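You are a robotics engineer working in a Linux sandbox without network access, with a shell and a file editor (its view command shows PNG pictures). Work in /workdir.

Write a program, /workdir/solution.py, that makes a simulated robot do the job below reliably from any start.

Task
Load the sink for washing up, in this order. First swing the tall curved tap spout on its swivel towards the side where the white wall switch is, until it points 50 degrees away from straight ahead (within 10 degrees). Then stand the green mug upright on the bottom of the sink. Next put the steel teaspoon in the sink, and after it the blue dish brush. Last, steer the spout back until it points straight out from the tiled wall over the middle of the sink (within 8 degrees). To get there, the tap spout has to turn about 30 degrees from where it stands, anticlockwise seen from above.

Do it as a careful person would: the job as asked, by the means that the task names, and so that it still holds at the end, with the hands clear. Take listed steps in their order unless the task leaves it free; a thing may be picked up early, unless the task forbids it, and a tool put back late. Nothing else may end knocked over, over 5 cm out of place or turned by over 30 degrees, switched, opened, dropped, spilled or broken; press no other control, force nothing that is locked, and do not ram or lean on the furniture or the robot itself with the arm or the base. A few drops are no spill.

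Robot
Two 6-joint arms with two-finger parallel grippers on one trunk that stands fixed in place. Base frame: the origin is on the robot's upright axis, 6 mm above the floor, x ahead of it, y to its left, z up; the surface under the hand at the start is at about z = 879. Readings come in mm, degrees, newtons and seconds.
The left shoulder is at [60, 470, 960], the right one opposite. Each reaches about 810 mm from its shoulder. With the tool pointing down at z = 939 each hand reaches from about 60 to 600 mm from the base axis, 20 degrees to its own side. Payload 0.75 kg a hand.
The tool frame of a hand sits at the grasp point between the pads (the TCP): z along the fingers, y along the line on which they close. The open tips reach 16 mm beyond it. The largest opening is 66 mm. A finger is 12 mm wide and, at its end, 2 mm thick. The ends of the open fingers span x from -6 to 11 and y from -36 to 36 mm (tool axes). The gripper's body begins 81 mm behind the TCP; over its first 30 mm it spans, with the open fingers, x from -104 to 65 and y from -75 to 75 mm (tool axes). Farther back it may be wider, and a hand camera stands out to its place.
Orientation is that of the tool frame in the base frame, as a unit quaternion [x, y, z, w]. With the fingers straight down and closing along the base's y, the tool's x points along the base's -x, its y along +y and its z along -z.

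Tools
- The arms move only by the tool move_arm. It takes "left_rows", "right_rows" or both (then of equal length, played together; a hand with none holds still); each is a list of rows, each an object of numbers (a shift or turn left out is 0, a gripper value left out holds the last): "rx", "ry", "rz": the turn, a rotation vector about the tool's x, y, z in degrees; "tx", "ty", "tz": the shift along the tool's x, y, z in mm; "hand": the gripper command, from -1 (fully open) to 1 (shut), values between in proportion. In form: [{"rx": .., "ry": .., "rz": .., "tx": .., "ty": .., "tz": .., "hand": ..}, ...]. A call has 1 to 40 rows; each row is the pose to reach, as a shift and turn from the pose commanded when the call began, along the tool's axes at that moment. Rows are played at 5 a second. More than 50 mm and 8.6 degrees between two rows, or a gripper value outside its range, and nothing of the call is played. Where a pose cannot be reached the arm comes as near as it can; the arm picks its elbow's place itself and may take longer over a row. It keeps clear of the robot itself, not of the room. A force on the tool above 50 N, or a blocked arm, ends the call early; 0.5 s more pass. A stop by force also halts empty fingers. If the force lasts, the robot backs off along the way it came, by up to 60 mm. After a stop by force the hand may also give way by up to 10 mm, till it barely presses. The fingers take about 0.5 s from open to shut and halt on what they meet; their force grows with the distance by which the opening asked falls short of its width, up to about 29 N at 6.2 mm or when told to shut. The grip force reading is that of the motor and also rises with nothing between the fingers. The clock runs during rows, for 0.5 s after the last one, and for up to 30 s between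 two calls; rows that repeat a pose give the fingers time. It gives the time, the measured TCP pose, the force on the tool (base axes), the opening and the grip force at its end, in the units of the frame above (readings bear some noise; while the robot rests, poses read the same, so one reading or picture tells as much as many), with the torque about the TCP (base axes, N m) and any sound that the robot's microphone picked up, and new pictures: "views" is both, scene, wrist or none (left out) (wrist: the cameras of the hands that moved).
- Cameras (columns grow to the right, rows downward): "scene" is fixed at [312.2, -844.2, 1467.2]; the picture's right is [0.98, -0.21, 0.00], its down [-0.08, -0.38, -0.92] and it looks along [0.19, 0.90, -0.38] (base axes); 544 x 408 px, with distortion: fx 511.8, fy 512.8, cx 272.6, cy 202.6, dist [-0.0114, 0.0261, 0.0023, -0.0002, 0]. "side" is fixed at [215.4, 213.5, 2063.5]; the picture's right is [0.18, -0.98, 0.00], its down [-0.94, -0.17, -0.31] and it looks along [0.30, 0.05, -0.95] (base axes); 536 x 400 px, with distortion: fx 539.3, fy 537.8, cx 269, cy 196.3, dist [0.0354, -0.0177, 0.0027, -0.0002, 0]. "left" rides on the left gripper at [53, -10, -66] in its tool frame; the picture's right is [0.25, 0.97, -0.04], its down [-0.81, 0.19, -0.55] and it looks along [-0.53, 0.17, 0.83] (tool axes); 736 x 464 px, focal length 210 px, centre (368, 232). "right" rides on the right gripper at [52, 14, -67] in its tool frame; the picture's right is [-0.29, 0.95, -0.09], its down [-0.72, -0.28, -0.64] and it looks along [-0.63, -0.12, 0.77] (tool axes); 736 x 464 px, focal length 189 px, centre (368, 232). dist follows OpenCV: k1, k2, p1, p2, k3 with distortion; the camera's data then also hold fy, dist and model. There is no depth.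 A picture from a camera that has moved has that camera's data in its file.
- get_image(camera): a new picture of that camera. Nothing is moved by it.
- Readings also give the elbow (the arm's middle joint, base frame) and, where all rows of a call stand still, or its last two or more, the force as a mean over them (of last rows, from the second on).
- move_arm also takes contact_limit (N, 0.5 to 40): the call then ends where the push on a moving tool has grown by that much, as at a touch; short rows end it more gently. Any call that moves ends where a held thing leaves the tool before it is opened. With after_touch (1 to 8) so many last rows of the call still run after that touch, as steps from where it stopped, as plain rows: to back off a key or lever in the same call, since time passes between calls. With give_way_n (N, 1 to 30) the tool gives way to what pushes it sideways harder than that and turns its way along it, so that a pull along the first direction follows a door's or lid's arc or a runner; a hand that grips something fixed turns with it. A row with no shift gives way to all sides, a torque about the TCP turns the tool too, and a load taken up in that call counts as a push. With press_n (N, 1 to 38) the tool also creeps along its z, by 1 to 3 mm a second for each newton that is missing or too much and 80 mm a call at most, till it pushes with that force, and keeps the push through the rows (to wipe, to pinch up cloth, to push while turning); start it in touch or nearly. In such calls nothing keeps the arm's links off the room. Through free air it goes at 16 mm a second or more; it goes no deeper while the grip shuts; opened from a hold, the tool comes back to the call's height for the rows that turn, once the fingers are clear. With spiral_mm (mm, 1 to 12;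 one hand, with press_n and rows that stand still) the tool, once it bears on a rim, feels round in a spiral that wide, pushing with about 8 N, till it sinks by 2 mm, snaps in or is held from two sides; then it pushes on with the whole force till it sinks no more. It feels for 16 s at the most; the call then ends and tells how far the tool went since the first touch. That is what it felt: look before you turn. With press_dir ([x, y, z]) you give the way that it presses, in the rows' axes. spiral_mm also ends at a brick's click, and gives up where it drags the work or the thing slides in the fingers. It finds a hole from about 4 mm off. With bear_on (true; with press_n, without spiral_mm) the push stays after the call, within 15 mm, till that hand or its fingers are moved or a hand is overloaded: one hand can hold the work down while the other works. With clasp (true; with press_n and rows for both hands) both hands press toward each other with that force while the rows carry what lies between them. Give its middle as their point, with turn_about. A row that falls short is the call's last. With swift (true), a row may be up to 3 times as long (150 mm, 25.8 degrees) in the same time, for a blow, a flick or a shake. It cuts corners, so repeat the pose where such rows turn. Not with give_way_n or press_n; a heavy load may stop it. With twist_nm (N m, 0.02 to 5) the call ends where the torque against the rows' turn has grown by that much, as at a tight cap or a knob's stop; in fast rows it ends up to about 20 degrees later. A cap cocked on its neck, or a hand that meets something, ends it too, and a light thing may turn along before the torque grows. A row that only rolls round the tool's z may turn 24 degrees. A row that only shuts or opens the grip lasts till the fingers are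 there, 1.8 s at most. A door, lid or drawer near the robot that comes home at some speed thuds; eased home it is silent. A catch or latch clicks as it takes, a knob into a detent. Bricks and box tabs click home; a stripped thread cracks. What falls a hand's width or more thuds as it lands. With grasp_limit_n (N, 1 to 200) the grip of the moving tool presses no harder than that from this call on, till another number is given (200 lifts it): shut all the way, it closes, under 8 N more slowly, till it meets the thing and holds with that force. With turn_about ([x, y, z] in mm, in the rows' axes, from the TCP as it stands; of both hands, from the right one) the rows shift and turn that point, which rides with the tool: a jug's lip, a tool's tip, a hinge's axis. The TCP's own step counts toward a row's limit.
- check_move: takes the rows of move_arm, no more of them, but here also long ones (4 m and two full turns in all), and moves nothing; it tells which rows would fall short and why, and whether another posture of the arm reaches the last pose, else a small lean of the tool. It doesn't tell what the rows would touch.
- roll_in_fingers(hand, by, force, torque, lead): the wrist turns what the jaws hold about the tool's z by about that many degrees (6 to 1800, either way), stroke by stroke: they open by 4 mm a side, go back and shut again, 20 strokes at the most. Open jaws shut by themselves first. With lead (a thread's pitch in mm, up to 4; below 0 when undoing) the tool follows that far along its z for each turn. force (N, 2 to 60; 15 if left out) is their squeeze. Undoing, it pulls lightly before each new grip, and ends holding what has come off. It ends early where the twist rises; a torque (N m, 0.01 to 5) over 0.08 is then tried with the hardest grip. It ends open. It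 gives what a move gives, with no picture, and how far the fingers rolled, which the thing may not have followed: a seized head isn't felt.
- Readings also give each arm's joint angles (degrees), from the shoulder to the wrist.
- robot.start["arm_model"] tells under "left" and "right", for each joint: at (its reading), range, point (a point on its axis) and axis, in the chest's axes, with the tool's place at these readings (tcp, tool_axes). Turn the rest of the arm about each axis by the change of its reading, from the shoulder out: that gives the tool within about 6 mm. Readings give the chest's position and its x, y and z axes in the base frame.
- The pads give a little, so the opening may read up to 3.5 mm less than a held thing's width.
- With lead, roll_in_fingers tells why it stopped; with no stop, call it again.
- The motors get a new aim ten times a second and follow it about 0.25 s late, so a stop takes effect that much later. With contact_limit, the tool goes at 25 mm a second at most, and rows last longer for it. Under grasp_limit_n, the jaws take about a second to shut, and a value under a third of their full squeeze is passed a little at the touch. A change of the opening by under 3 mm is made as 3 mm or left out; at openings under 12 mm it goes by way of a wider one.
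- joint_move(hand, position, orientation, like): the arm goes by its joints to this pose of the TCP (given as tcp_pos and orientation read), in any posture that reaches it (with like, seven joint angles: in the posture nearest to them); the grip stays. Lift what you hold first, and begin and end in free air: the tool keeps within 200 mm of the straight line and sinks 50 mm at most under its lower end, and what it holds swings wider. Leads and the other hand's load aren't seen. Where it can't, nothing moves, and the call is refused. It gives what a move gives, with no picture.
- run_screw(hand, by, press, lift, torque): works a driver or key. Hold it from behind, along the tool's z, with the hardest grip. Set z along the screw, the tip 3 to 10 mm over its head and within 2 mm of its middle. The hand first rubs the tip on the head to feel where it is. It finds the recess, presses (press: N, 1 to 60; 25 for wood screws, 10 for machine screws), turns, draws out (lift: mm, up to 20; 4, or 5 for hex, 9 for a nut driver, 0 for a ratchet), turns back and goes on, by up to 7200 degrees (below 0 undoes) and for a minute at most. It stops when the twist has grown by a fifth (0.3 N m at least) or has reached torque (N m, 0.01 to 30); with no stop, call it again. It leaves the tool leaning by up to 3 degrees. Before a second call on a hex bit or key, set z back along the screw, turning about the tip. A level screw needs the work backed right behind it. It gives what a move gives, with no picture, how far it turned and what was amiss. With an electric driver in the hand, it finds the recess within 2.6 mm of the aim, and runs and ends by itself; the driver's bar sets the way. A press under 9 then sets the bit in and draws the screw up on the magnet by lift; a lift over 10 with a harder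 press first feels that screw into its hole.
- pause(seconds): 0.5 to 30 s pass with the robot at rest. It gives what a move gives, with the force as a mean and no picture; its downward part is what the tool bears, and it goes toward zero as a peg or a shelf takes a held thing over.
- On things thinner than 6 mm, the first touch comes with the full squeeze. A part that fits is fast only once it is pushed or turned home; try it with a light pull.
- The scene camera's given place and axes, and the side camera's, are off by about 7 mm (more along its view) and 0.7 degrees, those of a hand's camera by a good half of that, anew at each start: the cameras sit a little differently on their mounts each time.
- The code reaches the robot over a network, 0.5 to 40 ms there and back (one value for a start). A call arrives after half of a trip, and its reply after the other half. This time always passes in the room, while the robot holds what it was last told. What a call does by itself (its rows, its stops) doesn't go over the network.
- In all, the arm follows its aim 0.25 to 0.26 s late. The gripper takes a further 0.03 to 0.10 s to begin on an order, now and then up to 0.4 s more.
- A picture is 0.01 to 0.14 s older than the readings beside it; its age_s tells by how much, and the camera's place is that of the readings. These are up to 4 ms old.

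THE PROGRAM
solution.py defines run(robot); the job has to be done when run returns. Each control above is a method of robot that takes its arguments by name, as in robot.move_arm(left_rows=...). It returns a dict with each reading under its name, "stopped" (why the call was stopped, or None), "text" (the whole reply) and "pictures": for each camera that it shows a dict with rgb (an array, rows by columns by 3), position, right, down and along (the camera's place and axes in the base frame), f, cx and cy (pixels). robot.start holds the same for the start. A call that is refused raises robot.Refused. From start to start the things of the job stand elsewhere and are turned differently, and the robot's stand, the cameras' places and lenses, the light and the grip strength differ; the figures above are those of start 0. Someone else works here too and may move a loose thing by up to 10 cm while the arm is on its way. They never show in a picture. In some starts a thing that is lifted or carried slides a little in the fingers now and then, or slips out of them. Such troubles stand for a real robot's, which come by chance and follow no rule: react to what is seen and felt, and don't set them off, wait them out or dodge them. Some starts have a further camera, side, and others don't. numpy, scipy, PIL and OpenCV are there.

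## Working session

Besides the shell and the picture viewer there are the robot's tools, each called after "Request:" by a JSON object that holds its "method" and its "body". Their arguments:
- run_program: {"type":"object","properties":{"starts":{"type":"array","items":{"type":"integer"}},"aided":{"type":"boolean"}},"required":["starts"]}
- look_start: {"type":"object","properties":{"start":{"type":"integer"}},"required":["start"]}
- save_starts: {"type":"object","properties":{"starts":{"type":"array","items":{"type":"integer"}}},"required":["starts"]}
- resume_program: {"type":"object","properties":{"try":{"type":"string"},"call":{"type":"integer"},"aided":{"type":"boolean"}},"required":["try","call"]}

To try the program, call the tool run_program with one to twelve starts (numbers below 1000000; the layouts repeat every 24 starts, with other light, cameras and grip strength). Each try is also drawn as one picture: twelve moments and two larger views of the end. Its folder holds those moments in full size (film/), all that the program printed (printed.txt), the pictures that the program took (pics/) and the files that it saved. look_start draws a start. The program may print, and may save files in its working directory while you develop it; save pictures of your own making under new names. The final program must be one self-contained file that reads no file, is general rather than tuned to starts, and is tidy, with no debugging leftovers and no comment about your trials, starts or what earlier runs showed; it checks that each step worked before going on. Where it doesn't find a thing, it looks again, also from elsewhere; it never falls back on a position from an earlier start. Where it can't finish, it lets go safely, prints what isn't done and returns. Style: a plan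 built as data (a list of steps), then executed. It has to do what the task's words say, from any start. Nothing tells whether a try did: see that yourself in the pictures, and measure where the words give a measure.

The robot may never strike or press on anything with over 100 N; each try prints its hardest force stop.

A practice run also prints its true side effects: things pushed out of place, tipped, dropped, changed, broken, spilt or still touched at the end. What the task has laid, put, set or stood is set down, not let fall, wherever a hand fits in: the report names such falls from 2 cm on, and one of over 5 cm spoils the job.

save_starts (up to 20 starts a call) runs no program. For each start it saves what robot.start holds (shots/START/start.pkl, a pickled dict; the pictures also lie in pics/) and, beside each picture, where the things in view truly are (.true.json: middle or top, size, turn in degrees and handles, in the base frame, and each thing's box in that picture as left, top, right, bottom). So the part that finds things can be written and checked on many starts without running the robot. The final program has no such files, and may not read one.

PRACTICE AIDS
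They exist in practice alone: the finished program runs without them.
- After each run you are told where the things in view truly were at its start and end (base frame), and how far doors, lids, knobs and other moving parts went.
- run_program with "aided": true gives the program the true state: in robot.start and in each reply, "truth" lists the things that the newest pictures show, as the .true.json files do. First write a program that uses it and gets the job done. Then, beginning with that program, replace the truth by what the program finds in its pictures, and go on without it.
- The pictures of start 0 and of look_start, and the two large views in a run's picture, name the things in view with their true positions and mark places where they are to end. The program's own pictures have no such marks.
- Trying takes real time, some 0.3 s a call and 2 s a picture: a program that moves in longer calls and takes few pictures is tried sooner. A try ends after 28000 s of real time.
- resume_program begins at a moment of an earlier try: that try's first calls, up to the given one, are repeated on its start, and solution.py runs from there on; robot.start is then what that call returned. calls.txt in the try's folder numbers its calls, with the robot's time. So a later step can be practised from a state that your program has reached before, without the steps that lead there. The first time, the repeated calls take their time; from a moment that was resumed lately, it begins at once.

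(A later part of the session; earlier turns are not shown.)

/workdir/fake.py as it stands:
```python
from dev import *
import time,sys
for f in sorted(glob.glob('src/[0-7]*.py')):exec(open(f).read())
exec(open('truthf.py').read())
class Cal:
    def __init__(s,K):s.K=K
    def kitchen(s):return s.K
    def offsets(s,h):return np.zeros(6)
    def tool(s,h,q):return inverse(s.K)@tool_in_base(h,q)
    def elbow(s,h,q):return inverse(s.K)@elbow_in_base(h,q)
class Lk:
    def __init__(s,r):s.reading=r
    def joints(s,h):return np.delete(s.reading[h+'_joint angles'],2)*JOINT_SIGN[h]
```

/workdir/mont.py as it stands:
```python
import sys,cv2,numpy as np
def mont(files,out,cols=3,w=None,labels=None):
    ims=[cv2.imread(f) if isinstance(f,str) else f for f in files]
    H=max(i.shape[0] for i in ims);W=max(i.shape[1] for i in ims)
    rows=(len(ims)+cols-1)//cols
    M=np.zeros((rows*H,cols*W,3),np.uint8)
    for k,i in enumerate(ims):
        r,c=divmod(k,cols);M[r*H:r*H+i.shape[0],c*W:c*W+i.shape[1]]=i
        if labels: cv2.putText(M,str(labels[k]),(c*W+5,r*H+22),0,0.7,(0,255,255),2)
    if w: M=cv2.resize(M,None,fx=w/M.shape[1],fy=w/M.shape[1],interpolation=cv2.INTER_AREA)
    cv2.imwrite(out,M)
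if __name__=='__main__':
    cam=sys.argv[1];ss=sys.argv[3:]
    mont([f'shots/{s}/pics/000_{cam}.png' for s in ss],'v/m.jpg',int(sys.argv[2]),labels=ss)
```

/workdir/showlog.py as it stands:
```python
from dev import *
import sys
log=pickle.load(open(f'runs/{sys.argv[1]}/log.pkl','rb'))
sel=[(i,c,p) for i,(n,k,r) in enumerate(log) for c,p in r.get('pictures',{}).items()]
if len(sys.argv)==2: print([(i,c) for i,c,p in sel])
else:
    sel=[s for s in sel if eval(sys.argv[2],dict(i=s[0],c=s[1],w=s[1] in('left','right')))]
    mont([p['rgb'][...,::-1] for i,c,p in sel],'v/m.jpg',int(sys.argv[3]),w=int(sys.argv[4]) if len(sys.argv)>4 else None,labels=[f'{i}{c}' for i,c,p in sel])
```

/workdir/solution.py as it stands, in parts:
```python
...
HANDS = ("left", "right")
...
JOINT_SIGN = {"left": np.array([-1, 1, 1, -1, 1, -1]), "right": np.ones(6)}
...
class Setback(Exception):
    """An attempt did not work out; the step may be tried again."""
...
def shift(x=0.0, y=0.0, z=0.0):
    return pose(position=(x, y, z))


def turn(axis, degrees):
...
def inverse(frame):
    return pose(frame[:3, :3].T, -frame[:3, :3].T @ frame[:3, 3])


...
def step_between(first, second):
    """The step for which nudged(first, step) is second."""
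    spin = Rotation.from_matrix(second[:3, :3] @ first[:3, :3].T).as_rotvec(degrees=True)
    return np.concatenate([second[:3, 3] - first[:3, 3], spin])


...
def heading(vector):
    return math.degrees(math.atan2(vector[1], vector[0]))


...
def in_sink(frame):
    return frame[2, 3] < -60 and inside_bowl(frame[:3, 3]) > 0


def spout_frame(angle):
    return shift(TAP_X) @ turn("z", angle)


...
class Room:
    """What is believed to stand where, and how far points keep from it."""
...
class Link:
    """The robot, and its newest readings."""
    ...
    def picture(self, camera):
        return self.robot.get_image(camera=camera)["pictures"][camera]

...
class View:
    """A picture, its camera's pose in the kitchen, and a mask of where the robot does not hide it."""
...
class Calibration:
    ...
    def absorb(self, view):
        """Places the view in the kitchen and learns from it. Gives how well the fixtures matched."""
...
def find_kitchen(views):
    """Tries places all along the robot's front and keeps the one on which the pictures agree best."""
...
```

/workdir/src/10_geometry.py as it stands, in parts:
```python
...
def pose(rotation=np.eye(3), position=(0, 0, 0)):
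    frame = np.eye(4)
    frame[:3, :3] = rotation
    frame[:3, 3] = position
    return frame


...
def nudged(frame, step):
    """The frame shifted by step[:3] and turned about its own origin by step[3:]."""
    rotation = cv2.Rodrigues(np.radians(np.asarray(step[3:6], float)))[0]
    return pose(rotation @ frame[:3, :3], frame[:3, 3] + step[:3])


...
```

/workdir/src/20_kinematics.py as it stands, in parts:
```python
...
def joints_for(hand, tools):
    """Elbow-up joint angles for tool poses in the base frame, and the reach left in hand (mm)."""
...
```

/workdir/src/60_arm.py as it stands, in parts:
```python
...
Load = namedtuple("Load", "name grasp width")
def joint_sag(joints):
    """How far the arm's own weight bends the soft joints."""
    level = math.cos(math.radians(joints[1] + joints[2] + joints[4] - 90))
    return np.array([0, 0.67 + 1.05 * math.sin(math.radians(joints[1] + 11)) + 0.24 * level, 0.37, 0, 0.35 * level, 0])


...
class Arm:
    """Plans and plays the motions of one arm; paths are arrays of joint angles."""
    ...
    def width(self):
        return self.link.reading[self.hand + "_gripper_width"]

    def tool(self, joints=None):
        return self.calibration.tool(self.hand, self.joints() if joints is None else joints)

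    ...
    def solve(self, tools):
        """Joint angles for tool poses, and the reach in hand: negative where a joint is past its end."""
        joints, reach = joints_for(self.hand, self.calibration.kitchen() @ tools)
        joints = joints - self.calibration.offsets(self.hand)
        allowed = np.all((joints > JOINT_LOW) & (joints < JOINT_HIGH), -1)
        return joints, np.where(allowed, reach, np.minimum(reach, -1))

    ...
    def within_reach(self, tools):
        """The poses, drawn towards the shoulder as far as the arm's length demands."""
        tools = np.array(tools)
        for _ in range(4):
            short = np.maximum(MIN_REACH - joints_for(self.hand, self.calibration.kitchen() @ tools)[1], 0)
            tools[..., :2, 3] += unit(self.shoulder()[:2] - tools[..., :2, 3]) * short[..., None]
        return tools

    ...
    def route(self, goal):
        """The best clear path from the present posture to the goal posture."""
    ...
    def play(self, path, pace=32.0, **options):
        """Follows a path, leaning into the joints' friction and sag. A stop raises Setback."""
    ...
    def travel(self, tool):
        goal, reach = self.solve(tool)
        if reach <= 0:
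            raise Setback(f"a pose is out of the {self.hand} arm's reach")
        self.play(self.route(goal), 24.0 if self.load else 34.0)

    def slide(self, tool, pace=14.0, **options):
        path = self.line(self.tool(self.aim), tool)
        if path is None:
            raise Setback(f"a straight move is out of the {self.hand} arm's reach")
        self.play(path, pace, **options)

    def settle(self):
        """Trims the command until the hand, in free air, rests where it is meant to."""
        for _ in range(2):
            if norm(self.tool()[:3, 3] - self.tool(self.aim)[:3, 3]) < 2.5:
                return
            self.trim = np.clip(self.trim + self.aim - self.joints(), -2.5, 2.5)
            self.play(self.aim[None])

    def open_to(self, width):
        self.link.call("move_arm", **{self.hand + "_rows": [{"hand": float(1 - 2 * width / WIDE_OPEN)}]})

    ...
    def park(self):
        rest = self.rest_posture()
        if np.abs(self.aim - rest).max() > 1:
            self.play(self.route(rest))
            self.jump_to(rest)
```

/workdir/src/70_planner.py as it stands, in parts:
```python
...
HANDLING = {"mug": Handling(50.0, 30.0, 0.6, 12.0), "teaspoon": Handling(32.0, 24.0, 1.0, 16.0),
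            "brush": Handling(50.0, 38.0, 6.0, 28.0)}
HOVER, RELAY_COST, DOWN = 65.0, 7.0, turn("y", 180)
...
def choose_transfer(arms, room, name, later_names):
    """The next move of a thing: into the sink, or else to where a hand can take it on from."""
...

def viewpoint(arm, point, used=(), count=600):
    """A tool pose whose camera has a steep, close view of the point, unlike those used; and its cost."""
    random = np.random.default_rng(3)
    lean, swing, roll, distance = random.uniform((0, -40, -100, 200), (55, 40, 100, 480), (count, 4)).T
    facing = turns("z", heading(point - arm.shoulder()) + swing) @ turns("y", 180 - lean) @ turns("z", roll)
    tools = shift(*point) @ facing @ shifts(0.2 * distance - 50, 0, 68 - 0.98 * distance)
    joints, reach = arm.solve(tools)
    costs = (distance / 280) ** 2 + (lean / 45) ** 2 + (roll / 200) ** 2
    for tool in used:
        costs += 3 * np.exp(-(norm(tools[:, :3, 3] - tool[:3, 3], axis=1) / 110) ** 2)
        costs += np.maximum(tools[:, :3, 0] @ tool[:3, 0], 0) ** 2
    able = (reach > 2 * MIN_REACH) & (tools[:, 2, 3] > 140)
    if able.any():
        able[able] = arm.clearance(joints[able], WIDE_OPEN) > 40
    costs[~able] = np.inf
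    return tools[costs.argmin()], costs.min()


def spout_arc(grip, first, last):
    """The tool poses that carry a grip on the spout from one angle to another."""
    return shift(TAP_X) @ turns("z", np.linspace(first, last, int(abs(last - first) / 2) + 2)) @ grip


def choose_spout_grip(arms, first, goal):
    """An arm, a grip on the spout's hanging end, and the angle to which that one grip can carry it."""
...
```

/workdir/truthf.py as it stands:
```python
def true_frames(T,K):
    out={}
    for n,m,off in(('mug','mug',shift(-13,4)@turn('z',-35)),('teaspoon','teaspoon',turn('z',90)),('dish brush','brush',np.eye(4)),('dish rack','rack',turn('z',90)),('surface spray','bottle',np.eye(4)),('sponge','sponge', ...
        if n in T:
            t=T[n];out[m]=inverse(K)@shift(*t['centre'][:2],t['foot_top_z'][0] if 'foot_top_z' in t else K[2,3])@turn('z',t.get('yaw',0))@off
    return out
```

```bash
cd /workdir && python - <<'E'
s=open('src/60_arm.py').read()
s=s.replace('''        self.play(self.route(goal), 24.0 if self.load else 34.0)
''','''        path, self.trim = self.route(goal), np.zeros(6)
        self.play(path, 24.0 if self.load else 34.0)
''')
s=s.replace("self.tool(self.aim)[:3, 3]) < 2.5:","self.tool(self.aim)[:3, 3]) < 5:")
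s=s.replace('''    def open_to(''','''    def touch_down(self, tool):
        """Lowers the hand through a pose in short steps until it sinks no more, then eases off."""
        heights = []
        for rise in range(14, -31, -4):
            self.slide(shift(z=rise) @ tool, 8.0)
            heights.append(self.tool()[2, 3])
            if len(heights) > 2 and heights[-3] - heights[-1] < 2.6:
                return self.slide(shift(z=rise + 6) @ tool)
        raise Setback(f"the {self.hand} hand felt no surface under it")

    def open_to(''')
open('src/60_arm.py','w').write(s)
s=open('src/70_planner.py').read()
s=s.replace("(0, -40, -100, 200), (55, 40, 100, 480)","(0, -40, -100, 0.85 * away), (55, 40, 100, 560)").replace("def viewpoint(arm, point, used=(), count=600):","def viewpoint(arm, point, away, used=(), count=600):").replace("(distance / 280) ** 2","(distance / away) ** 2")
open('src/70_planner.py','w').write(s)
E
cat > src/80_aided.py <<'E'
exec(open('/workdir/truthf.py').read())
np.set_printoptions(precision=1,suppress=True,linewidth=200)
LOG=open('dbg.txt','w')
class Job:
    def __init__(self, robot):
        self.link, self.room = Link(robot), Room()
        views = [View(c, p, self.link) for c, p in robot.start["pictures"].items()]
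        self.fixed = [v.camera for v in views if v.camera not in HANDS]
        self.calibration = find_kitchen(views)
        self.arms = [Arm(h, self.link, self.calibration, self.room) for h in HANDS]
        self.T={}
        self.truth(True)
    def truth(self,first=False):
        self.T.update({t['name']:t for t in self.link.robot.truth if not(t['name']=='mug' and t['centre'][2]>1350)});T=self.T
        s=np.array(T['sink bowl inside']['top']);p=np.array(T['tap spout']['pivot'])
        K=shift(*(s+[0,0,170]))@turn('z',heading(p-s))
        F=true_frames(T,K);F['spout']=spout_frame(T['tap spout']['now']);self.F=dict(F)
        for a in self.arms:
            if a.load: F.pop(a.load.name)
        self.room.frames.update(F)
    def say(self,tag,arm,name=None):
        self.truth();t=self.T.get({'brush':'dish brush'}.get(name,name),{})
        print(f"{len(self.link.robot.log)-1} t{self.link.reading['t']:.0f} {tag} {arm.hand} tcp",arm.tool()[:3,3],'err',step_between(arm.tool(arm.aim),arm.tool())[:3],'w',arm.width(),t.get('now',''),t.get('centre',''),t.get('yaw',''),t.get('tilt',''),t.get('foot_top_z',''),file=LOG,flush=True)
    def look(self, *cameras):
        views = [View(c, self.link.picture(c), self.link) for c in cameras]
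        for view in views: self.calibration.absorb(view)
        self.truth()
        return views
    def prepare(self):
        for arm in self.arms: arm.park()
        self.look(*self.fixed)
        for arm, spots in zip(self.arms, (((-120, 430, 0), (30, 460, 0)), ((-120, -430, 0),))):
            used=[]
            for spot in spots:
                used.append(viewpoint(arm, np.array(spot), 380, used)[0]); arm.travel(used[-1]); self.look(arm.hand)
            arm.park()
    def swing(self, goal):
      for k in range(3):
        angle = self.T['tap spout']['now']
        if abs(angle-goal)<3: return
        arm, grip, last = choose_spout_grip(self.arms, angle, goal)
        arm.open_to(66)
        arm.travel(spout_frame(angle) @ grip @ shift(z=-HOVER)); arm.settle(); self.look(arm.hand)
        arm.slide(spout_frame(angle) @ grip); self.say('at',arm,'tap spout')
        arm.open_to(0); self.say('shut',arm,'tap spout')
        arm.play(arm.solve(spout_arc(grip, angle, last))[0], 8); self.say('swung',arm,'tap spout')
        arm.open_to(66); self.say('open',arm,'tap spout')
        arm.slide(arm.tool(arm.aim) @ shift(z=-HOVER)); self.look(arm.hand); self.say('back',arm,'tap spout')
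        arm.park(); self.look('scene')
    def load(self, name, later):
        for k in range(5):
          try:
            t = choose_transfer(self.arms, self.room, name, later); was=self.room.frames[name]
            arm = t.arm; arm.open_to(66); self.say('plan',arm,name)
            arm.travel(arm.within_reach(was @ t.grasp @ shift(z=-HOVER))); arm.settle(); self.look(arm.hand); self.say('hover',arm,name)
            if norm(step_between(was,self.room.frames[name]))>6: raise Setback(f'moved at hover {step_between(was,self.room.frames[name])}')
            arm.open_to(HANDLING[name].opening)
            g = was @ t.grasp
            if name == 'teaspoon': arm.touch_down(g)
            else: arm.slide(g,10)
            self.say('down',arm,name)
            if norm(step_between(was,self.room.frames[name]))>6: raise Setback(f'moved at down {step_between(was,self.room.frames[name])}')
            arm.open_to(0); self.say('shut',arm,name)
            arm.load = Load(name, t.grasp, arm.width()); del self.room.frames[name]
            arm.slide(shift(z=25)@g,8); self.look(arm.hand); self.say('lift',arm,name)
            p = t.target @ t.grasp
            arm.travel(shift(z=30)@p); arm.settle(); self.look(arm.hand); self.say('over',arm,name)
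            d=step_between(t.grasp,inverse(self.F[name])@arm.tool())
            if norm(d)>8: print('in hand',name,d,arm.width(),arm.load.width)
            if arm.width()<HANDLING[name].thinnest: raise Setback('empty')
            arm.touch_down(p); self.say('touch',arm,name)
            arm.open_to(HANDLING[name].release); arm.load=None; self.say('open',arm,name)
            arm.slide(shift(z=60)@p,10); arm.open_to(66); self.look(arm.hand); self.say('up',arm,name)
            if in_sink(t.target):
                arm.travel(viewpoint(arm,t.target[:3,3],330)[0]); self.look(arm.hand)
            arm.park(); self.look(*self.fixed)
            if in_sink(t.target): break
          except Setback as e:
            print(name,'setback',str(e)[:200]); self.say('setback',arm,name); arm.load=None; self.look(arm.hand,*self.fixed)
            arm.slide(shift(z=50)@arm.tool(arm.aim)); arm.open_to(66); self.look(arm.hand); self.say('after',arm,name); arm.park(); self.look(*self.fixed)
def run(robot):
    job = Job(robot); job.prepare(); job.swing(50)
    job.load('mug',['teaspoon','brush']); job.load('teaspoon',['brush']); job.load('brush',[]); job.swing(0)
E
cat src/{00,10,20,30,40,60,70,80,99}_*.py > solution.py; df -h . | tail -1; du -sh runs/005_start2
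```

```text
/dev/vda        252G  2.3G   79G   3% /
60M	runs/005_start2
```

Request:
{"method": "run_program", "body": {"starts": [1,3,5,12,14,21], "aided": true}}

```text
start 1: the program ran to its end; ended at 358 s after 242 calls; force stops 0; side effects: none; picture: runs/006_start1/film.png
truly, at the start (base frame, mm): tap spout middle [760.0, -218.0, 1158.0], turned to 20.0 degrees (shut 0.0, open 60.0); mug middle [395.0, 227.0, 931.0], turned 68.0 degrees; sink bowl inside top [603.0, -172.0, 715.0], turned -97.0 degrees; teaspoon middle [518.0, 221.0, 889.0], turned 3.0 degrees; dish brush middle [387.0, -504.0, 905.0], turned -12.0 degrees; sponge middle [459.0, 372.0, 902.0]
truly, at the end (base frame, mm): tap spout middle [759.0, -192.0, 1158.0], turned to 0.7 degrees (shut 0.0, open 60.0); mug middle [552.0, -81.0, 761.0], turned 71.0 degrees; sink bowl inside top [603.0, -172.0, 715.0], turned -97.0 degrees; teaspoon middle [523.0, -292.0, 719.0], turned -157.0 degrees; dish brush middle [579.0, -238.0, 735.0], turned -45.0 degrees; sponge middle [459.0, 372.0, 902.0]
truly, parts that move: tap spout turns from 0 (shut) to 60 (open) degrees: 20 at the start, 0.7 to 49.5 on the way, 0.7 at the end; surface spray trigger turns from 0 (shut) to 20 (open) degrees: -0 at the start, -0 to -0 on the way, -0 at the end; tap lever turns from 0 (shut) to 40 (open) degrees: 0 at the start, 0 to 0 on the way, 0 at the end
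in hand teaspoon [-229.7  173.4   25.7   -0.9   -0.3  162.2] 0.0 0.0
teaspoon setback empty
in hand teaspoon [-10.9  -3.5   1.1  -0.    0.1  -0.6] 8.1 8.1
in hand teaspoon [ 159.9  232.  -136.5   -0.2    0.2  -33.4] 0.0 0.0
teaspoon setback empty

start 3: the program ran to its end; ended at 244 s after 158 calls; force stops 0; side effects: none; picture: runs/006_start3/film.png
truly, at the start (base frame, mm): tap spout middle [768.0, 339.0, 1151.0], turned to 20.0 degrees (shut 0.0, open 60.0); mug middle [316.0, 691.0, 925.0], turned -16.0 degrees; sink bowl inside top [604.0, 346.0, 709.0], turned -83.0 degrees; teaspoon middle [585.0, 703.0, 883.0], turned 171.0 degrees; dish brush middle [545.0, -110.0, 899.0], turned -168.0 degrees; dishwasher program dial middle [390.0, -387.0, 760.0], turned to 0.0 degrees (shut 0.0, open 240.0)
truly, at the end (base frame, mm): tap spout middle [760.0, 365.0, 1151.0], turned to -0.0 degrees (shut 0.0, open 60.0); mug middle [522.0, 215.0, 755.0], turned -83.0 degrees; sink bowl inside top [604.0, 346.0, 709.0], turned -83.0 degrees; teaspoon middle [532.0, 355.0, 713.0], turned 29.0 degrees; dish brush middle [613.0, 441.0, 729.0], turned -18.0 degrees; dishwasher program dial middle [390.0, -387.0, 760.0], turned to 0.0 degrees (shut 0.0, open 240.0)
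truly, parts that move: tap spout turns from 0 (shut) to 60 (open) degrees: 20 at the start, 0 to 49.2 on the way, -0 at the end; dishwasher program dial turns from 0 (shut) to 240 (open) degrees: 0 at the start, 0 to 0 on the way, 0 at the end; tap lever turns from 0 (shut) to 40 (open) degrees: 0 at the start, 0 to 0 on the way, 0 at the end

start 5: the program ran to its end; ended at 342 s after 226 calls; force stops 0; side effects: none; picture: runs/006_start5/film.png
truly, at the start (base frame, mm): tap spout middle [748.0, -156.0, 1148.0], turned to 20.0 degrees (shut 0.0, open 60.0); mug middle [491.0, 202.0, 922.0], turned -126.0 degrees; sink bowl inside top [589.0, -118.0, 706.0], turned -94.0 degrees; teaspoon middle [697.0, 292.0, 879.0], turned -170.0 degrees; dish brush middle [441.0, -537.0, 895.0], turned 92.0 degrees; sponge middle [503.0, 391.0, 892.0]; surface spray trigger middle [703.0, 639.0, 1101.0], turned to -0.0 degrees (shut 0.0, open 20.0)
truly, at the end (base frame, mm): tap spout middle [745.0, -131.0, 1148.0], turned to 0.9 degrees (shut 0.0, open 60.0); mug middle [521.0, -21.0, 752.0], turned -66.0 degrees; sink bowl inside top [589.0, -118.0, 706.0], turned -94.0 degrees; teaspoon middle [704.0, 290.0, 879.0], turned -179.0 degrees; dish brush middle [574.0, -226.0, 725.0], turned -151.0 degrees; sponge middle [503.0, 391.0, 892.0]
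truly, parts that move: tap spout turns from 0 (shut) to 60 (open) degrees: 20 at the start, 0.9 to 49.8 on the way, 0.9 at the end; surface spray trigger turns from 0 (shut) to 20 (open) degrees: -0 at the start, -0 to -0 on the way, -0 at the end; tap lever turns from 0 (shut) to 40 (open) degrees: 0 at the start, 0 to 0 on the way, 0 at the end
in hand teaspoon [ 408.6 -418.8   30.5    0.1   -0.2  -18.8] 0.0 0.0
teaspoon setback empty
in hand teaspoon [ 262.6 -398.1   30.5    0.    -0.1  -16. ] 0.0 0.0
teaspoon setback empty
in hand teaspoon [ 287.4 -379.2   28.4   -0.1   -0.1  -11.9] 0.0 0.0
teaspoon setback empty
in hand teaspoon [ 383.2 -383.7   27.8   -0.2    0.2  -15.9] 0.0 0.0
teaspoon setback empty
in hand teaspoon [ 382.2 -383.9   26.2   -0.4    0.4  -15.9] 0.0 0.0
teaspoon setback empty

start 12: the program ran to its end; ended at 362 s after 246 calls; force stops 0; side effects: none; picture: runs/006_start12/film.png
truly, at the start (base frame, mm): tap spout middle [779.0, -143.0, 1150.0], turned to 20.0 degrees (shut 0.0, open 60.0); mug middle [313.0, 191.0, 924.0], turned -62.0 degrees; sink bowl inside top [616.0, -136.0, 708.0], turned -83.0 degrees; teaspoon middle [443.0, 302.0, 882.0], turned -99.0 degrees; dish brush middle [536.0, -448.0, 898.0], turned 1.0 degrees; sponge middle [301.0, 339.0, 894.0]; surface spray trigger middle [660.0, 572.0, 1103.0], turned to -0.0 degrees (shut 0.0, open 20.0); surface spray middle [634.0, 546.0, 1013.0], turned -135.0 degrees; mug middle [640.0, 403.0, 1424.0], turned -85.0 degrees
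truly, at the end (base frame, mm): tap spout middle [772.0, -118.0, 1150.0], turned to 0.1 degrees (shut 0.0, open 60.0); mug middle [701.0, -269.0, 754.0], turned -111.0 degrees; sink bowl inside top [616.0, -136.0, 708.0], turned -83.0 degrees; teaspoon middle [327.0, 70.0, 882.0], turned -9.0 degrees; dish brush middle [562.0, -196.0, 728.0], turned 91.0 degrees; sponge middle [301.0, 339.0, 894.0]; surface spray middle [634.0, 546.0, 1013.0], turned -135.0 degrees; surface spray trigger middle [660.0, 572.0, 1103.0], turned to -0.0 degrees (shut 0.0, open 20.0)
truly, parts that move: tap spout turns from 0 (shut) to 60 (open) degrees: 20 at the start, 0.1 to 49.1 on the way, 0.1 at the end; surface spray trigger turns from 0 (shut) to 20 (open) degrees: -0 at the start, -0 to -0 on the way, -0 at the end; tap lever turns from 0 (shut) to 40 (open) degrees: 0 at the start, 0 to 0 on the way, 0 at the end
in hand mug [ 5.3  4.2 17.8  0.1 -0.5  0.6] 5.9 9.0
in hand teaspoon [-238.1 -285.6 -137.8   -0.     0.   -67.8] 0.0 0.0
teaspoon setback empty
in hand teaspoon [-237.2 -284.8 -136.7   -0.    -0.2  -68. ] 0.0 0.0
teaspoon setback empty
in hand teaspoon [-236.  -288.  -136.4   -0.    -0.   -67.9] 0.0 0.0
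teaspoon setback empty
in hand teaspoon [-238.4 -284.6 -137.9   -0.2   -0.2  -67.8] 0.0 0.0
teaspoon setback empty

start 14: the program ran to its end; ended at 338 s after 218 calls; force stops 0; side effects: none; picture: runs/006_start14/film.png
truly, at the start (base frame, mm): tap spout middle [700.0, 392.0, 1165.0], turned to 20.0 degrees (shut 0.0, open 60.0); mug middle [422.0, 711.0, 939.0], turned 22.0 degrees; sink bowl inside top [537.0, 406.0, 722.0], turned -85.0 degrees; teaspoon middle [549.0, 897.0, 896.0], turned -164.0 degrees; dish brush middle [590.0, 23.0, 912.0], turned -112.0 degrees; dishwasher program dial middle [291.0, -318.0, 774.0], turned to 0.0 degrees (shut 0.0, open 240.0)
truly, at the end (base frame, mm): tap spout middle [693.0, 419.0, 1165.0], turned to -0.3 degrees (shut 0.0, open 60.0); mug middle [571.0, 542.0, 769.0], turned 31.0 degrees; sink bowl inside top [537.0, 406.0, 722.0], turned -85.0 degrees; teaspoon middle [552.0, 897.0, 896.0], turned -165.0 degrees; dish brush middle [462.0, 393.0, 742.0], turned 94.0 degrees; dishwasher program dial middle [291.0, -318.0, 774.0], turned to 0.0 degrees (shut 0.0, open 240.0)
truly, parts that move: tap spout turns from 0 (shut) to 60 (open) degrees: 20 at the start, -0.3 to 50.6 on the way, -0.3 at the end; dishwasher program dial turns from 0 (shut) to 240 (open) degrees: 0 at the start, 0 to 0 on the way, 0 at the end; tap lever turns from 0 (shut) to 40 (open) degrees: 0 at the start, 0 to 0 on the way, 0 at the end; top sink counter drawer slides from 0 (shut) to 475 (open) mm: 0 at the start, 0 to 0 on the way, 0 at the end; sink light switch slides from 0 (shut) to 10 (open) mm: 10 at the start, 10 to 10 on the way, 10 at the end
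in hand mug [-1.6  2.   0.  -0.   0.1 -8.3] 4.8 4.8
in hand teaspoon [ -13.1 -317.5   31.6    0.3    0.1  157.6] 0.0 0.0
teaspoon setback empty
in hand teaspoon [ -29.1 -307.2   31.5   -0.     0.1  151.5] 0.0 0.0
teaspoon setback empty
in hand teaspoon [ -28.8 -307.3   31.4    0.2   -0.3  151.5] 0.0 0.0
teaspoon setback empty
in hand teaspoon [ -30.5 -307.3   30.8    0.3    0.   151.9] 0.0 0.0
teaspoon setback empty
in hand teaspoon [ 167.  -354.9   31.9    0.1    0.4  -19. ] 0.0 0.0
teaspoon setback empty
in hand brush [ 0.2  0.2 13.5  0.   0.3  0.3] 21.8 22.1

start 21: the program ran to its end; ended at 195 s after 130 calls; force stops 0; side effects: none; picture: runs/006_start21/film.png
truly, at the start (base frame, mm): tap spout middle [703.0, -103.0, 1148.0], turned to 20.0 degrees (shut 0.0, open 60.0); mug middle [413.0, 368.0, 921.0], turned -109.0 degrees; sink bowl inside top [542.0, -70.0, 705.0], turned -93.0 degrees; teaspoon middle [509.0, 248.0, 880.0], turned 20.0 degrees; dish brush middle [482.0, -448.0, 895.0], turned 77.0 degrees; sponge middle [544.0, 481.0, 892.0]
truly, at the end (base frame, mm): tap spout middle [699.0, -78.0, 1148.0], turned to 1.1 degrees (shut 0.0, open 60.0); mug middle [584.0, 38.0, 751.0], turned -156.0 degrees; sink bowl inside top [542.0, -70.0, 705.0], turned -93.0 degrees; teaspoon middle [475.0, 52.0, 709.0], turned 57.0 degrees; dish brush middle [529.0, -155.0, 725.0], turned 14.0 degrees; sponge middle [544.0, 481.0, 892.0]
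truly, parts that move: tap spout turns from 0 (shut) to 60 (open) degrees: 20 at the start, 1.1 to 48.7 on the way, 1.1 at the end; tap lever turns from 0 (shut) to 40 (open) degrees: 0 at the start, 0 to 0 on the way, 0 at the end
in hand mug [-1.1  0.7 20.7  0.2 -0.3  2.8] 4.3 6.6
```

```bash
cd /workdir; for s in 5 12 14; do echo == $s; grep -n -A4 "plan" runs/006_start$s/dbg.txt | cut -d' ' -f2- | grep -v plan | sed -n 1,16p; done; python - <<'E'
from dev import *
log=pickle.load(open('runs/006_start12/log.pkl','rb'))
print([(i,c) for i,(n,k,r) in enumerate(log) for c in r.get('pictures',{})])
E
```

```text
== 5
t54 hover left tcp [-89.5 359.3 137.6] err [-0.5  0.3  1.6] w 66.0  [491.0, 202.0, 922.0] -126.0 0 [876.0, 968.0]
t58 down left tcp [-76.9 340.9  77.5] err [-0.3  1.   1.5] w 50.0  [491.0, 202.0, 922.0] -126.0 0 [876.0, 968.0]
t59 shut left tcp [-77.3 339.2  76.8] err [-0.7 -0.7  0.8] w 5.4  [488.0, 203.0, 922.0] -130.0 0 [875.0, 968.0]
t60 lift left tcp [-77.6 339.2  94.6] err [-0.7 -0.3 -6.1] w 5.3  [487.0, 204.0, 940.0] -131.0 0 [893.0, 986.0]
--
t98 hover left tcp [ 51.9 448.8  81.4] err [-0.  -1.7  7. ] w 66.0  [697.0, 292.0, 879.0] -170.0 0 [876.0, 883.0]
t106 down left tcp [ 71.9 426.6  20.3] err [ 0.2 -1.3 -4.7] w 31.9  [697.0, 292.0, 879.0] -170.0 0 [876.0, 883.0]
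t106 shut left tcp [ 72.1 425.8  22. ] err [ 0.4 -2.1 -3.1] w 0.0  [704.0, 292.0, 879.0] -175.0 0 [876.0, 883.0]
t108 lift left tcp [ 70.4 426.8  36.9] err [ 0.2 -1.4 -4.8] w 0.0  [704.0, 292.0, 879.0] -175.0 0 [876.0, 883.0]
--
t139 hover left tcp [ 55.2 448.7  81.7] err [ 0.5 -1.3  6.8] w 65.9  [704.0, 292.0, 879.0] -175.0 0 [876.0, 883.0]
t146 down left tcp [ 77.6 433.4  21.8] err [ 0.1  0.6 -6.7] w 31.9  [704.0, 292.0, 879.0] -175.0 0 [876.0, 883.0]
t146 shut left tcp [ 77.3 433.4  22.3] err [-0.1  0.5 -6.3] w 0.0  [704.0, 292.0, 879.0] -175.0 0 [876.0, 883.0]
t148 lift left tcp [ 76.6 433.5  29.2] err [ -0.7   0.5 -12.1] w 0.0  [704.0, 292.0, 879.0] -175.0 0 [876.0, 883.0]
--
t174 hover left tcp [ 54.1 448.3  72. ] err [-0.6 -1.7 -3. ] w 65.8  [704.0, 292.0, 879.0] -175.0 0 [876.0, 883.0]
== 12
t62 hover right tcp [-312.6  337.6  125.4] err [-0.3  0.3  3.6] w 66.1  [313.0, 191.0, 924.0] -62.0 0 [878.0, 970.0]
t65 down right tcp [-302.1  383.    81.7] err [0.3 1.1 5.7] w 50.0  [313.0, 191.0, 924.0] -62.0 0 [878.0, 970.0]
t66 shut right tcp [-302.9  383.9   81.8] err [-0.5  1.9  5.8] w 9.0  [307.0, 188.0, 925.0] -72.0 3 [876.0, 975.0]
t68 lift right tcp [-303.4  382.4   94.5] err [-1.1  0.5 -6.5] w 5.9  [310.0, 196.0, 934.0] -62.0 10 [877.0, 991.0]
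--
t100 hover left tcp [-121.4  459.2   80. ] err [ 2.2  1.4 -0.8] w 66.1  [443.0, 302.0, 882.0] -99.0 0 [878.0, 885.0]
t112 down left tcp [-123.2  455.1   16.2] err [ 1.2 -1.2  4.2] w 32.0  [443.0, 302.0, 882.0] -99.0 0 [878.0, 885.0]
t112 shut left tcp [-122.9  455.6   16.2] err [ 1.5 -0.7  4.1] w 7.4  [443.0, 301.0, 882.0] -99.0 0 [878.0, 885.0]
t114 lift left tcp [-125.3  456.5   37.4] err [-0.5  0.2 -3.4] w 7.4  [441.0, 302.0, 903.0] -99.0 1 [899.0, 908.0]
--
t146 hover right tcp [-271.   218.1   84.9] err [-1.2  1.   3.5] w 65.9  [327.0, 70.0, 882.0] -9.0 0 [878.0, 885.0]
t157 down right tcp [-266.5  228.2   23.8] err [ 0.3  2.  11. ] w 31.9  [327.0, 70.0, 882.0] -9.0 0 [878.0, 885.0]
t158 shut right tcp [-266.5  228.2   23.8] err [ 0.3  2.  11. ] w 0.0  [327.0, 70.0, 882.0] -9.0 0 [878.0, 885.0]
t160 lift right tcp [-266.9  227.9   47.1] err [0.1 1.3 5.4] w 0.0  [327.0, 70.0, 882.0] -9.0 0 [878.0, 885.0]
--
t182 hover right tcp [-270.9  218.5   83.8] err [-1.   1.2  2.5] w 65.9  [327.0, 70.0, 882.0] -9.0 0 [878.0, 885.0]
== 14
t62 hover left tcp [-101.8  273.3  139.4] err [-2.3 -1.  -1.5] w 66.0  [422.0, 711.0, 939.0] 22.0 0 [892.0, 985.0]
t65 down left tcp [-98.8 275.2  75.5] err [-1.2  0.5 -0.5] w 49.9  [422.0, 711.0, 939.0] 22.0 0 [892.0, 985.0]
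t66 shut left tcp [-98.9 275.5  74.8] err [-1.3  0.8 -1.2] w 4.8  [416.0, 710.0, 939.0] 31.0 0 [892.0, 985.0]
t68 lift left tcp [-98.  274.8  95.7] err [-0.3  0.1 -5.3] w 4.8  [416.0, 708.0, 958.0] 30.0 2 [910.0, 1006.0]
--
t99 hover left tcp [ 41.4 464.3  79.9] err [ 2.3 -0.6  4.3] w 65.8  [549.0, 897.0, 896.0] -164.0 0 [892.0, 899.0]
t107 down left tcp [ 48.6 489.3  25.4] err [0.2 0.7 1. ] w 31.7  [549.0, 897.0, 896.0] -164.0 0 [892.0, 899.0]
t108 shut left tcp [ 48.5 489.4  28.6] err [0.2 0.8 4.2] w 0.0  [549.0, 897.0, 896.0] -164.0 0 [892.0, 899.0]
t109 lift left tcp [ 47.2 489.5  44.8] err [-1.   0.9  3.6] w 0.0  [549.0, 897.0, 896.0] -164.0 0 [892.0, 899.0]
--
t133 hover left tcp [ 39.1 463.4  80.2] err [-0.2 -1.6  4.1] w 66.0  [549.0, 897.0, 896.0] -164.0 0 [892.0, 899.0]
t142 down left tcp [ 47.5 489.   21.8] err [-0.8  0.4  1.4] w 31.9  [549.0, 897.0, 896.0] -164.0 0 [892.0, 899.0]
t143 shut left tcp [ 47.8 489.1  22.4] err [-0.6  0.5  2. ] w 0.0  [549.0, 897.0, 896.0] -164.0 0 [892.0, 899.0]
t145 lift left tcp [ 46.7 490.2  43. ] err [-1.5  1.7  1.7] w 0.0  [549.0, 897.0, 896.0] -164.0 0 [892.0, 899.0]
--
t169 hover left tcp [ 39.8 466.6  75.2] err [ 0.5  1.6 -1. ] w 66.0  [549.0, 897.0, 896.0] -164.0 0 [892.0, 899.0]
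[(0, 'scene'), (0, 'right'), (0, 'left'), (0, 'side'), (5, 'scene'), (6, 'side'), (8, 'left'), (10, 'left'), (14, 'right'), (19, 'right'), (25, 'right'), (28, 'scene'), (31, 'right'), (36, 'right'), (38, 'right'), (47, 'right'), (49, 'right'), (52, 'scene'), (53, 'side'), (56, 'left'), (68, 'left'), (70, 'left'), (82, 'left'), (85, 'scene'), (86, 'side'), (89, 'right'), (101, 'right'), (103, 'right'), (104, 'right'), (105, 'scene'), (106, 'side'), (109, 'right'), (112, 'scene'), (113, 'side'), (116, 'right'), (128, 'right'), (130, 'right'), (131, 'right'), (132, 'scene'), (133, 'side'), (136, 'right'), (139, 'scene'), (140, 'side'), (143, 'right'), (154, 'right'), (156, 'right'), (157, 'right'), (158, 'scene'), (159, 'side'), (162, 'right'), (165, 'scene'), (166, 'side'), (169, 'right'), (181, 'right'), (183, 'right'), (184, 'right'), (185, 'scene'), (186, 'side'), (189, 'right'), (192, 'scene'), (193, 'side'), (196, 'right'), (201, 'right'), (203, 'right'), (216, 'right'), (218, 'right'), (221, 'scene'), (222, 'side'), (225, 'right'), (231, 'right'), (234, 'scene'), (237, 'right'), (243, 'right'), (246, 'scene')]
```

```bash
cd /workdir && cat > steps.py <<'E'
from dev import *
import sys
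log=pickle.load(open(f'runs/{sys.argv[1]}/log.pkl','rb'));h=sys.argv[2]
for i in range(int(sys.argv[3]),int(sys.argv[4])+1):
    n,k,r=log[i]
    if n=='get_image':print(i,'img',k);continue
    rows=k.get(h+'_rows')
    print(i,n,len(rows or []),np.array([rows[-1].get(x,0) for x in('tx','ty','tz')]) if rows else '',np.array(r[h+'_tcp_pos']),'F',np.array(r[h+'_force']),'w',r[h+'_gripper_width'],np.delete(r[h+'_joint angles'],2),r['stopped'] or '')
E
python steps.py 006_start12 right 89 102; sed -n 20,30p runs/006_start5/dbg.txt | cut -c1-100; python showlog.py 006_start12 'i in (89,101,82,31)' 2 736
```

```text
89 img {'camera': 'right'}
90 move_arm 1 [0 0 0] [321.5  51.6 965.5] F [ -9.3 -18.2  -3.4] w 31.9 [ 63.   45.5  37.8   1.   88.1 -20.6] 
91 move_arm 9 [-0.5  1.6 56.2] [324.9  59.1 913.2] F [3.1 4.9 6.3] w 31.9 [ 63.1  47.9  43.2   1.   80.5 -20.6] 
92 move_arm 3 [0.6 0.1 4. ] [324.9  58.8 908.4] F [-2.6 -4.5  3.4] w 31.9 [ 63.1  48.3  43.3   1.   80.3 -20.6] 
93 move_arm 3 [0.6 0.1 4. ] [325.5  59.9 905.5] F [2.6 5.6 6.6] w 31.9 [ 63.1  48.3  43.9   1.   79.4 -20.6] 
94 move_arm 3 [0.6 0.1 4. ] [325.6  60.1 900.2] F [3.6 7.3 6.1] w 31.9 [ 63.1  48.7  44.3   1.   78.8 -20.6] 
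95 move_arm 3 [0.6 0.1 4. ] [325.   59.3 895.9] F [ 7.  12.7 10. ] w 32.0 [ 63.1  48.7  45.1   1.   78.2 -20.8] 
96 move_arm 3 [0.6 0.1 3.9] [325.   59.4 895.9] F [ 6.7 12.1 14.8] w 32.0 [ 63.1  48.4  45.7   1.   77.6 -21. ] 
97 move_arm 3 [0.6 0.1 3.9] [325.   59.4 895.9] F [ 9.6 14.2 17.4] w 32.0 [ 63.1  48.1  46.2   1.   77.1 -21. ] 
98 move_arm 3 [ -5.9  -1.8 -21.7] [325.3  62.1 904.5] F [ -9.8 -19.6  -3.4] w 31.9 [ 63.2  48.2  44.5   1.   78.3 -21. ] 
99 move_arm 1 [0 0 0] [325.3  62.1 904.5] F [-3.4 -6.1  0.2] w 0.0 [ 63.2  48.2  44.5   1.   78.3 -21. ] 
100 move_arm 6 [ -5.3  -1.3 -36.2] [324.8  60.9 927.4] F [ -5.5 -11.2  -8.2] w 0.0 [ 63.2  48.2  40.    0.9  83.1 -20.4] 
101 img {'camera': 'right'}
102 move_arm 25 [ 285.4 -271.3  151.1] [ 570.6 -219.3  759.9] F [3.6 1.9 4.5] w 0.0 [27.3 52.5 65.  -4.2 54.4 13.2] 
71 t116 over left tcp [-268.8  -41.1   47.5] err [-0.8 -0.4  0.4] w 0.0  [704.0, 292.0, 879.0] -175.
71 t116 setback left tcp [-268.8  -41.1   47.5] err [-0.8 -0.4  0.4] w 0.0  [704.0, 292.0, 879.0] -1
77 t120 after left tcp [-270.3  -37.8  108. ] err [ 0.1 -0.3 10.6] w 65.9  [704.0, 292.0, 879.0] -17
82 t130 plan left tcp [-356.2  566.   213.1] err [-0.7 -0.   2.3] w 65.9  [704.0, 292.0, 879.0] -175
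86 t139 hover left tcp [ 55.2 448.7  81.7] err [ 0.5 -1.3  6.8] w 65.9  [704.0, 292.0, 879.0] -175.0
91 t146 down left tcp [ 77.6 433.4  21.8] err [ 0.1  0.6 -6.7] w 31.9  [704.0, 292.0, 879.0] -175.0 
92 t146 shut left tcp [ 77.3 433.4  22.3] err [-0.1  0.5 -6.3] w 0.0  [704.0, 292.0, 879.0] -175.0 0
94 t148 lift left tcp [ 76.6 433.5  29.2] err [ -0.7   0.5 -12.1] w 0.0  [704.0, 292.0, 879.0] -175.
96 t154 over left tcp [-273.8  110.2   47.1] err [-1.7 -0.5  0.5] w 0.0  [704.0, 292.0, 879.0] -175.
96 t154 setback left tcp [-273.8  110.2   47.1] err [-1.7 -0.5  0.5] w 0.0  [704.0, 292.0, 879.0] -1
102 t157 after left tcp [-272.1  109.7   94.5] err [ 0.  -0.6 -2.1] w 65.8  [704.0, 292.0, 879.0] -1
```

View /workdir/v/m.jpg

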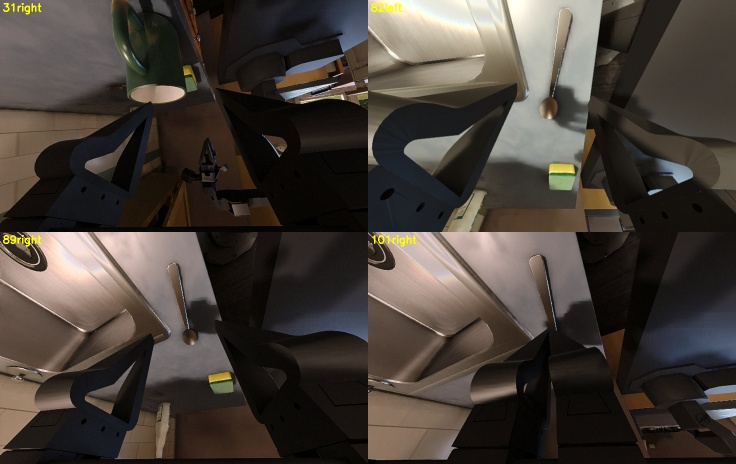

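```bash
cd /workdir && python steps.py 006_start5 left 83 94; grep -n "down" runs/006_start14/dbg.txt | cut -c1-60; python steps.py 006_start14 left 53 65
cat > fr.py <<'E'
from fake import *
# reconstruct commanded poses
def trace(run):
    log=pickle.load(open(f'runs/{run}/log.pkl','rb'));out={h:[] for h in HANDS}
    J=lambda r,h:np.delete(r[h+'_joint angles'],2)*JOINT_SIGN[h]
    cmd={h:None for h in HANDS}
    for i,(n,k,r) in enumerate(log):
        if n=='joint_move':
            h=k['hand'];cmd[h]=pose(Rotation.from_quat(k['orientation']).as_matrix(),k['position'])
            out[h].append((i,joints_for(h,cmd[h][None])[0],J(r,h),r))
        if n=='move_arm':
            for h in HANDS:
                if h+'_rows' in k and cmd[h] is not None:
                    P=np.array([cmd[h]@nudged(np.eye(4),np.array([row.get(x,0) for x in('tx','ty','tz','rx','ry','rz')],float)) for row in k[h+'_rows']]);cmd[h]=P[-1]
                    out[h].append((i,joints_for(h,P)[0],J(r,h),{a:b for a,b in r.items() if a not in('pictures','truth')}))
    return out
if __name__=='__main__':
  for run in sorted(os.listdir('runs')):
    if run.startswith('006'):
        tr=trace(run);pickle.dump(tr,open(f'runs/{run}/trace.pkl','wb'))
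        for h in HANDS:
            L=tr[h];o=f'{run} {h[0]} '
            for j in range(6):
                X=[];Y=[]
                for a,b in zip(L,L[1:]):
                    C=np.vstack([a[1][-1:],b[1]])[:,j]
                    if len(C)>4 and abs(C[-1]-C[-4])>0.5 and (np.diff(C[-4:])*(C[-1]-C[-4])).min()>0 and abs(b[2][j]-a[2][j])>1:
                        X.append([1,np.sign(C[-1]-C[-4])]);Y.append(b[2][j]-C[-1]-joint_sag(b[2])[j])
                X=np.array(X);Y=np.array(Y);c=np.linalg.lstsq(X,Y,rcond=None)[0]
                o+=f'| {c[0]:5.2f} f{-c[1]:.2f} s{np.std(Y-X@c):.2f} '
            print(o)
E
python fr.py
```

```text
83 move_arm 27 [-399.  -146.   120.3] [674.5 326.5 956.2] F [21.8 -2.7  4.8] w 65.9 [  8.8  47.   39.9  14.6  72.6 -81.8] 
84 move_arm 3 [ 1.6 -0.8  5.6] [675.8 325.8 959.8] F [-2.7  0.7  2.5] w 65.9 [  8.8  47.1  39.2  14.8  72.8 -81.1] 
85 move_arm 3 [ 3.5 -2.9  8. ] [675.6 325.2 956.7] F [-7.5  0.7  1.5] w 65.9 [  8.8  47.3  39.3  15.   72.6 -81.2] 
86 img {'camera': 'left'}
87 move_arm 1 [0 0 0] [675.2 325.3 953.8] F [-26.3   3.5  -5.5] w 31.9 [  8.8  47.6  39.3  14.9  72.8 -81.2] 
88 move_arm 9 [ 0.9  0.4 64.7] [695.4 308.6 896.3] F [-27.6   5.9  -0.9] w 32.0 [ 10.1  59.2  27.7  14.4  73.6 -79.1] 
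89 move_arm 3 [ 0.1  0.  -0.2] [696.8 307.9 896.5] F [-30.1   5.5  -2.2] w 32.0 [ 10.1  59.6  26.9  14.4  73.8 -79. ] 
90 move_arm 3 [-1.   1.4 -2.2] [696.7 308.  896.1] F [ 9.7 -0.3  7.2] w 32.3 [ 10.1  59.3  27.7  14.4  73.2 -79.3] 
91 move_arm 3 [-0.2 -0.  -0.4] [696.7 308.  896.6] F [-27.6   5.1  -2.4] w 31.9 [ 10.1  59.4  27.2  14.4  73.6 -79.2] 
92 move_arm 1 [0 0 0] [696.2 307.7 897.5] F [-29.1   4.9  -3.1] w 0.0 [ 10.1  59.5  26.9  14.4  73.9 -79.1] 
93 move_arm 4 [-2.2  1.5 -7.3] [695.9 308.4 905.2] F [-28.3   4.7  -2.6] w 0.0 [ 10.1  59.8  24.9  14.3  75.7 -78.4] 
94 img {'camera': 'left'}
8:33 t65 down left tcp [-98.8 275.2  75.5] err [-1.2  0.5 -0
17:64 t107 down left tcp [ 48.6 489.3  25.4] err [0.2 0.7 1.
25:90 t142 down left tcp [ 47.5 489.   21.8] err [-0.8  0.4 
33:114 t176 down left tcp [ 47.7 488.4  27.8] err [-0.6 -0.2
41:138 t210 down left tcp [ 48.3 489.5  27.4] err [-0.1  0.9
49:163 t245 down left tcp [ 48.6 488.2  16.7] err [ 0.2 -0.4
57:183 t273 down left tcp [  27.4 -355.3   24.2] err [-1.1  
53 joint_move 0  [ 273.1  471.3 1091.2] F [-6.1  1.4 -3.4] w 65.8 [ -0.1 -27.5 110.4  -0.3  96.9   0.1] 
54 img {'camera': 'scene'}
55 img {'camera': 'side'}
56 move_arm 1 [0 0 0] [ 273.4  471.  1090.8] F [-6.   1.1 -4.8] w 65.8 [ -0.1 -27.4 110.4  -0.2  96.9   0. ] 
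57 move_arm 19 [-261.7  401.3  109.1] [539.3 867.8 977.8] F [-27.8 -19.8  -9. ] w 65.8 [ -34.6   47.4   34.8  -16.3   79.4 -109.7] 
58 img {'camera': 'left'}
59 move_arm 1 [0 0 0] [539.  868.9 975.5] F [-23.2 -16.6  -8. ] w 31.7 [ -34.6   47.5   35.1  -16.6   79.1 -109.7] 
60 move_arm 9 [ 3.1  3.7 51. ] [546.  893.8 935.9] F [-6.1 -4.2  2.1] w 31.7 [ -36.3   55.1   28.3  -16.    77.5 -111. ] 
61 move_arm 3 [ 0.2 -1.2 -2.7] [544.2 892.4 919.4] F [26.6 18.9  4.3] w 31.7 [ -36.3   55.1   31.2  -16.1   75.8 -110.3] 
62 move_arm 3 [ 1.5  1.2 -3.3] [544.  892.3 917.3] F [-9.2 -6.6 -7.4] w 31.7 [ -36.3   55.1   31.5  -16.1   75.6 -109.9] 
63 move_arm 3 [-1.5 -0.7  3.7] [544.8 892.9 918.1] F [25.9 18.1  3.7] w 31.7 [ -36.3   55.1   31.5  -16.1   75.3 -109.7] 
64 move_arm 3 [ 0.4  0.2 -0.4] [545.1 893.3 923.8] F [-4.7 -3.9 -2.4] w 31.7 [ -36.3   55.1   30.5  -16.1   76.  -110. ] 
65 move_arm 1 [0 0 0] [545.1 893.4 927. ] F [-20.5 -15.7  -7.5] w 0.0 [ -36.3   55.1   29.9  -16.1   76.5 -110.1] 
006_start1 l | -0.24 f0.36 s0.13 | -0.14 f0.81 s0.50 | -0.01 f0.46 s0.61 |  0.06 f0.17 s0.16 |  0.10 f0.28 s0.37 | -0.10 f0.12 s0.20 
006_start1 r | -0.06 f0.22 s0.22 |  0.01 f1.10 s0.35 | -0.06 f0.23 s0.46 |  0.01 f0.13 s0.32 |  0.01 f0.18 s0.35 | -0.09 f0.17 s0.37 
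006_start12 l |  0.28 f-0.03 s0.16 |  0.12 f0.92 s0.22 |  0.16 f0.54 s0.24 | -0.02 f0.10 s0.18 | -0.19 f0.34 s0.22 |  0.21 f0.13 s0.19 
006_start12 r | -0.03 f0.25 s0.21 | -0.05 f1.09 s0.30 | -0.06 f0.42 s0.46 | -0.00 f0.15 s0.31 |  0.10 f0.35 s0.35 | -0.06 f0.27 s0.38 
006_start14 l | -0.03 f0.25 s0.21 | -0.05 f1.05 s0.33 |  0.08 f0.53 s0.72 | -0.03 f0.17 s0.25 | -0.08 f0.29 s0.31 |  0.04 f0.19 s0.38 
006_start14 r |  0.35 f0.35 s0.00 | -0.21 f1.16 s0.00 |  0.25 f0.80 s0.00 | -0.15 f0.15 s0.00 | -0.22 f0.22 s0.21 |  0.05 f0.05 s0.32 
006_start21 l | -0.04 f0.15 s0.08 |  0.10 f1.09 s0.29 | -0.00 f0.51 s0.35 |  0.04 f0.14 s0.13 |  0.03 f0.22 s0.26 |  0.02 f0.25 s0.17 
006_start21 r |  0.01 f0.28 s0.21 |  0.01 f1.09 s0.25 | -0.03 f0.39 s0.30 | -0.05 f0.10 s0.28 |  0.07 f0.32 s0.23 | -0.15 f0.27 s0.51 
006_start3 l | -0.08 f0.21 s0.15 |  0.05 f1.12 s0.29 |  0.02 f0.50 s0.33 |  0.14 f0.10 s0.35 |  0.04 f0.38 s0.28 | -0.13 f0.25 s0.38 
006_start3 r | -0.01 f0.13 s0.03 | -0.06 f1.01 s0.26 |  0.08 f0.41 s0.35 | -0.06 f0.02 s0.11 | -0.01 f0.28 s0.28 |  0.00 f0.22 s0.08 
006_start5 l | -0.08 f0.17 s0.08 | -0.14 f1.14 s0.29 |  0.14 f0.40 s0.65 |  0.16 f0.14 s0.18 | -0.04 f0.21 s0.37 | -0.07 f0.20 s0.21 
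006_start5 r | -0.03 f0.22 s0.14 |  0.00 f1.12 s0.24 |  0.08 f0.55 s0.29 |  0.04 f0.15 s0.30 | -0.04 f0.28 s0.16 | -0.15 f0.41 s0.48 
```

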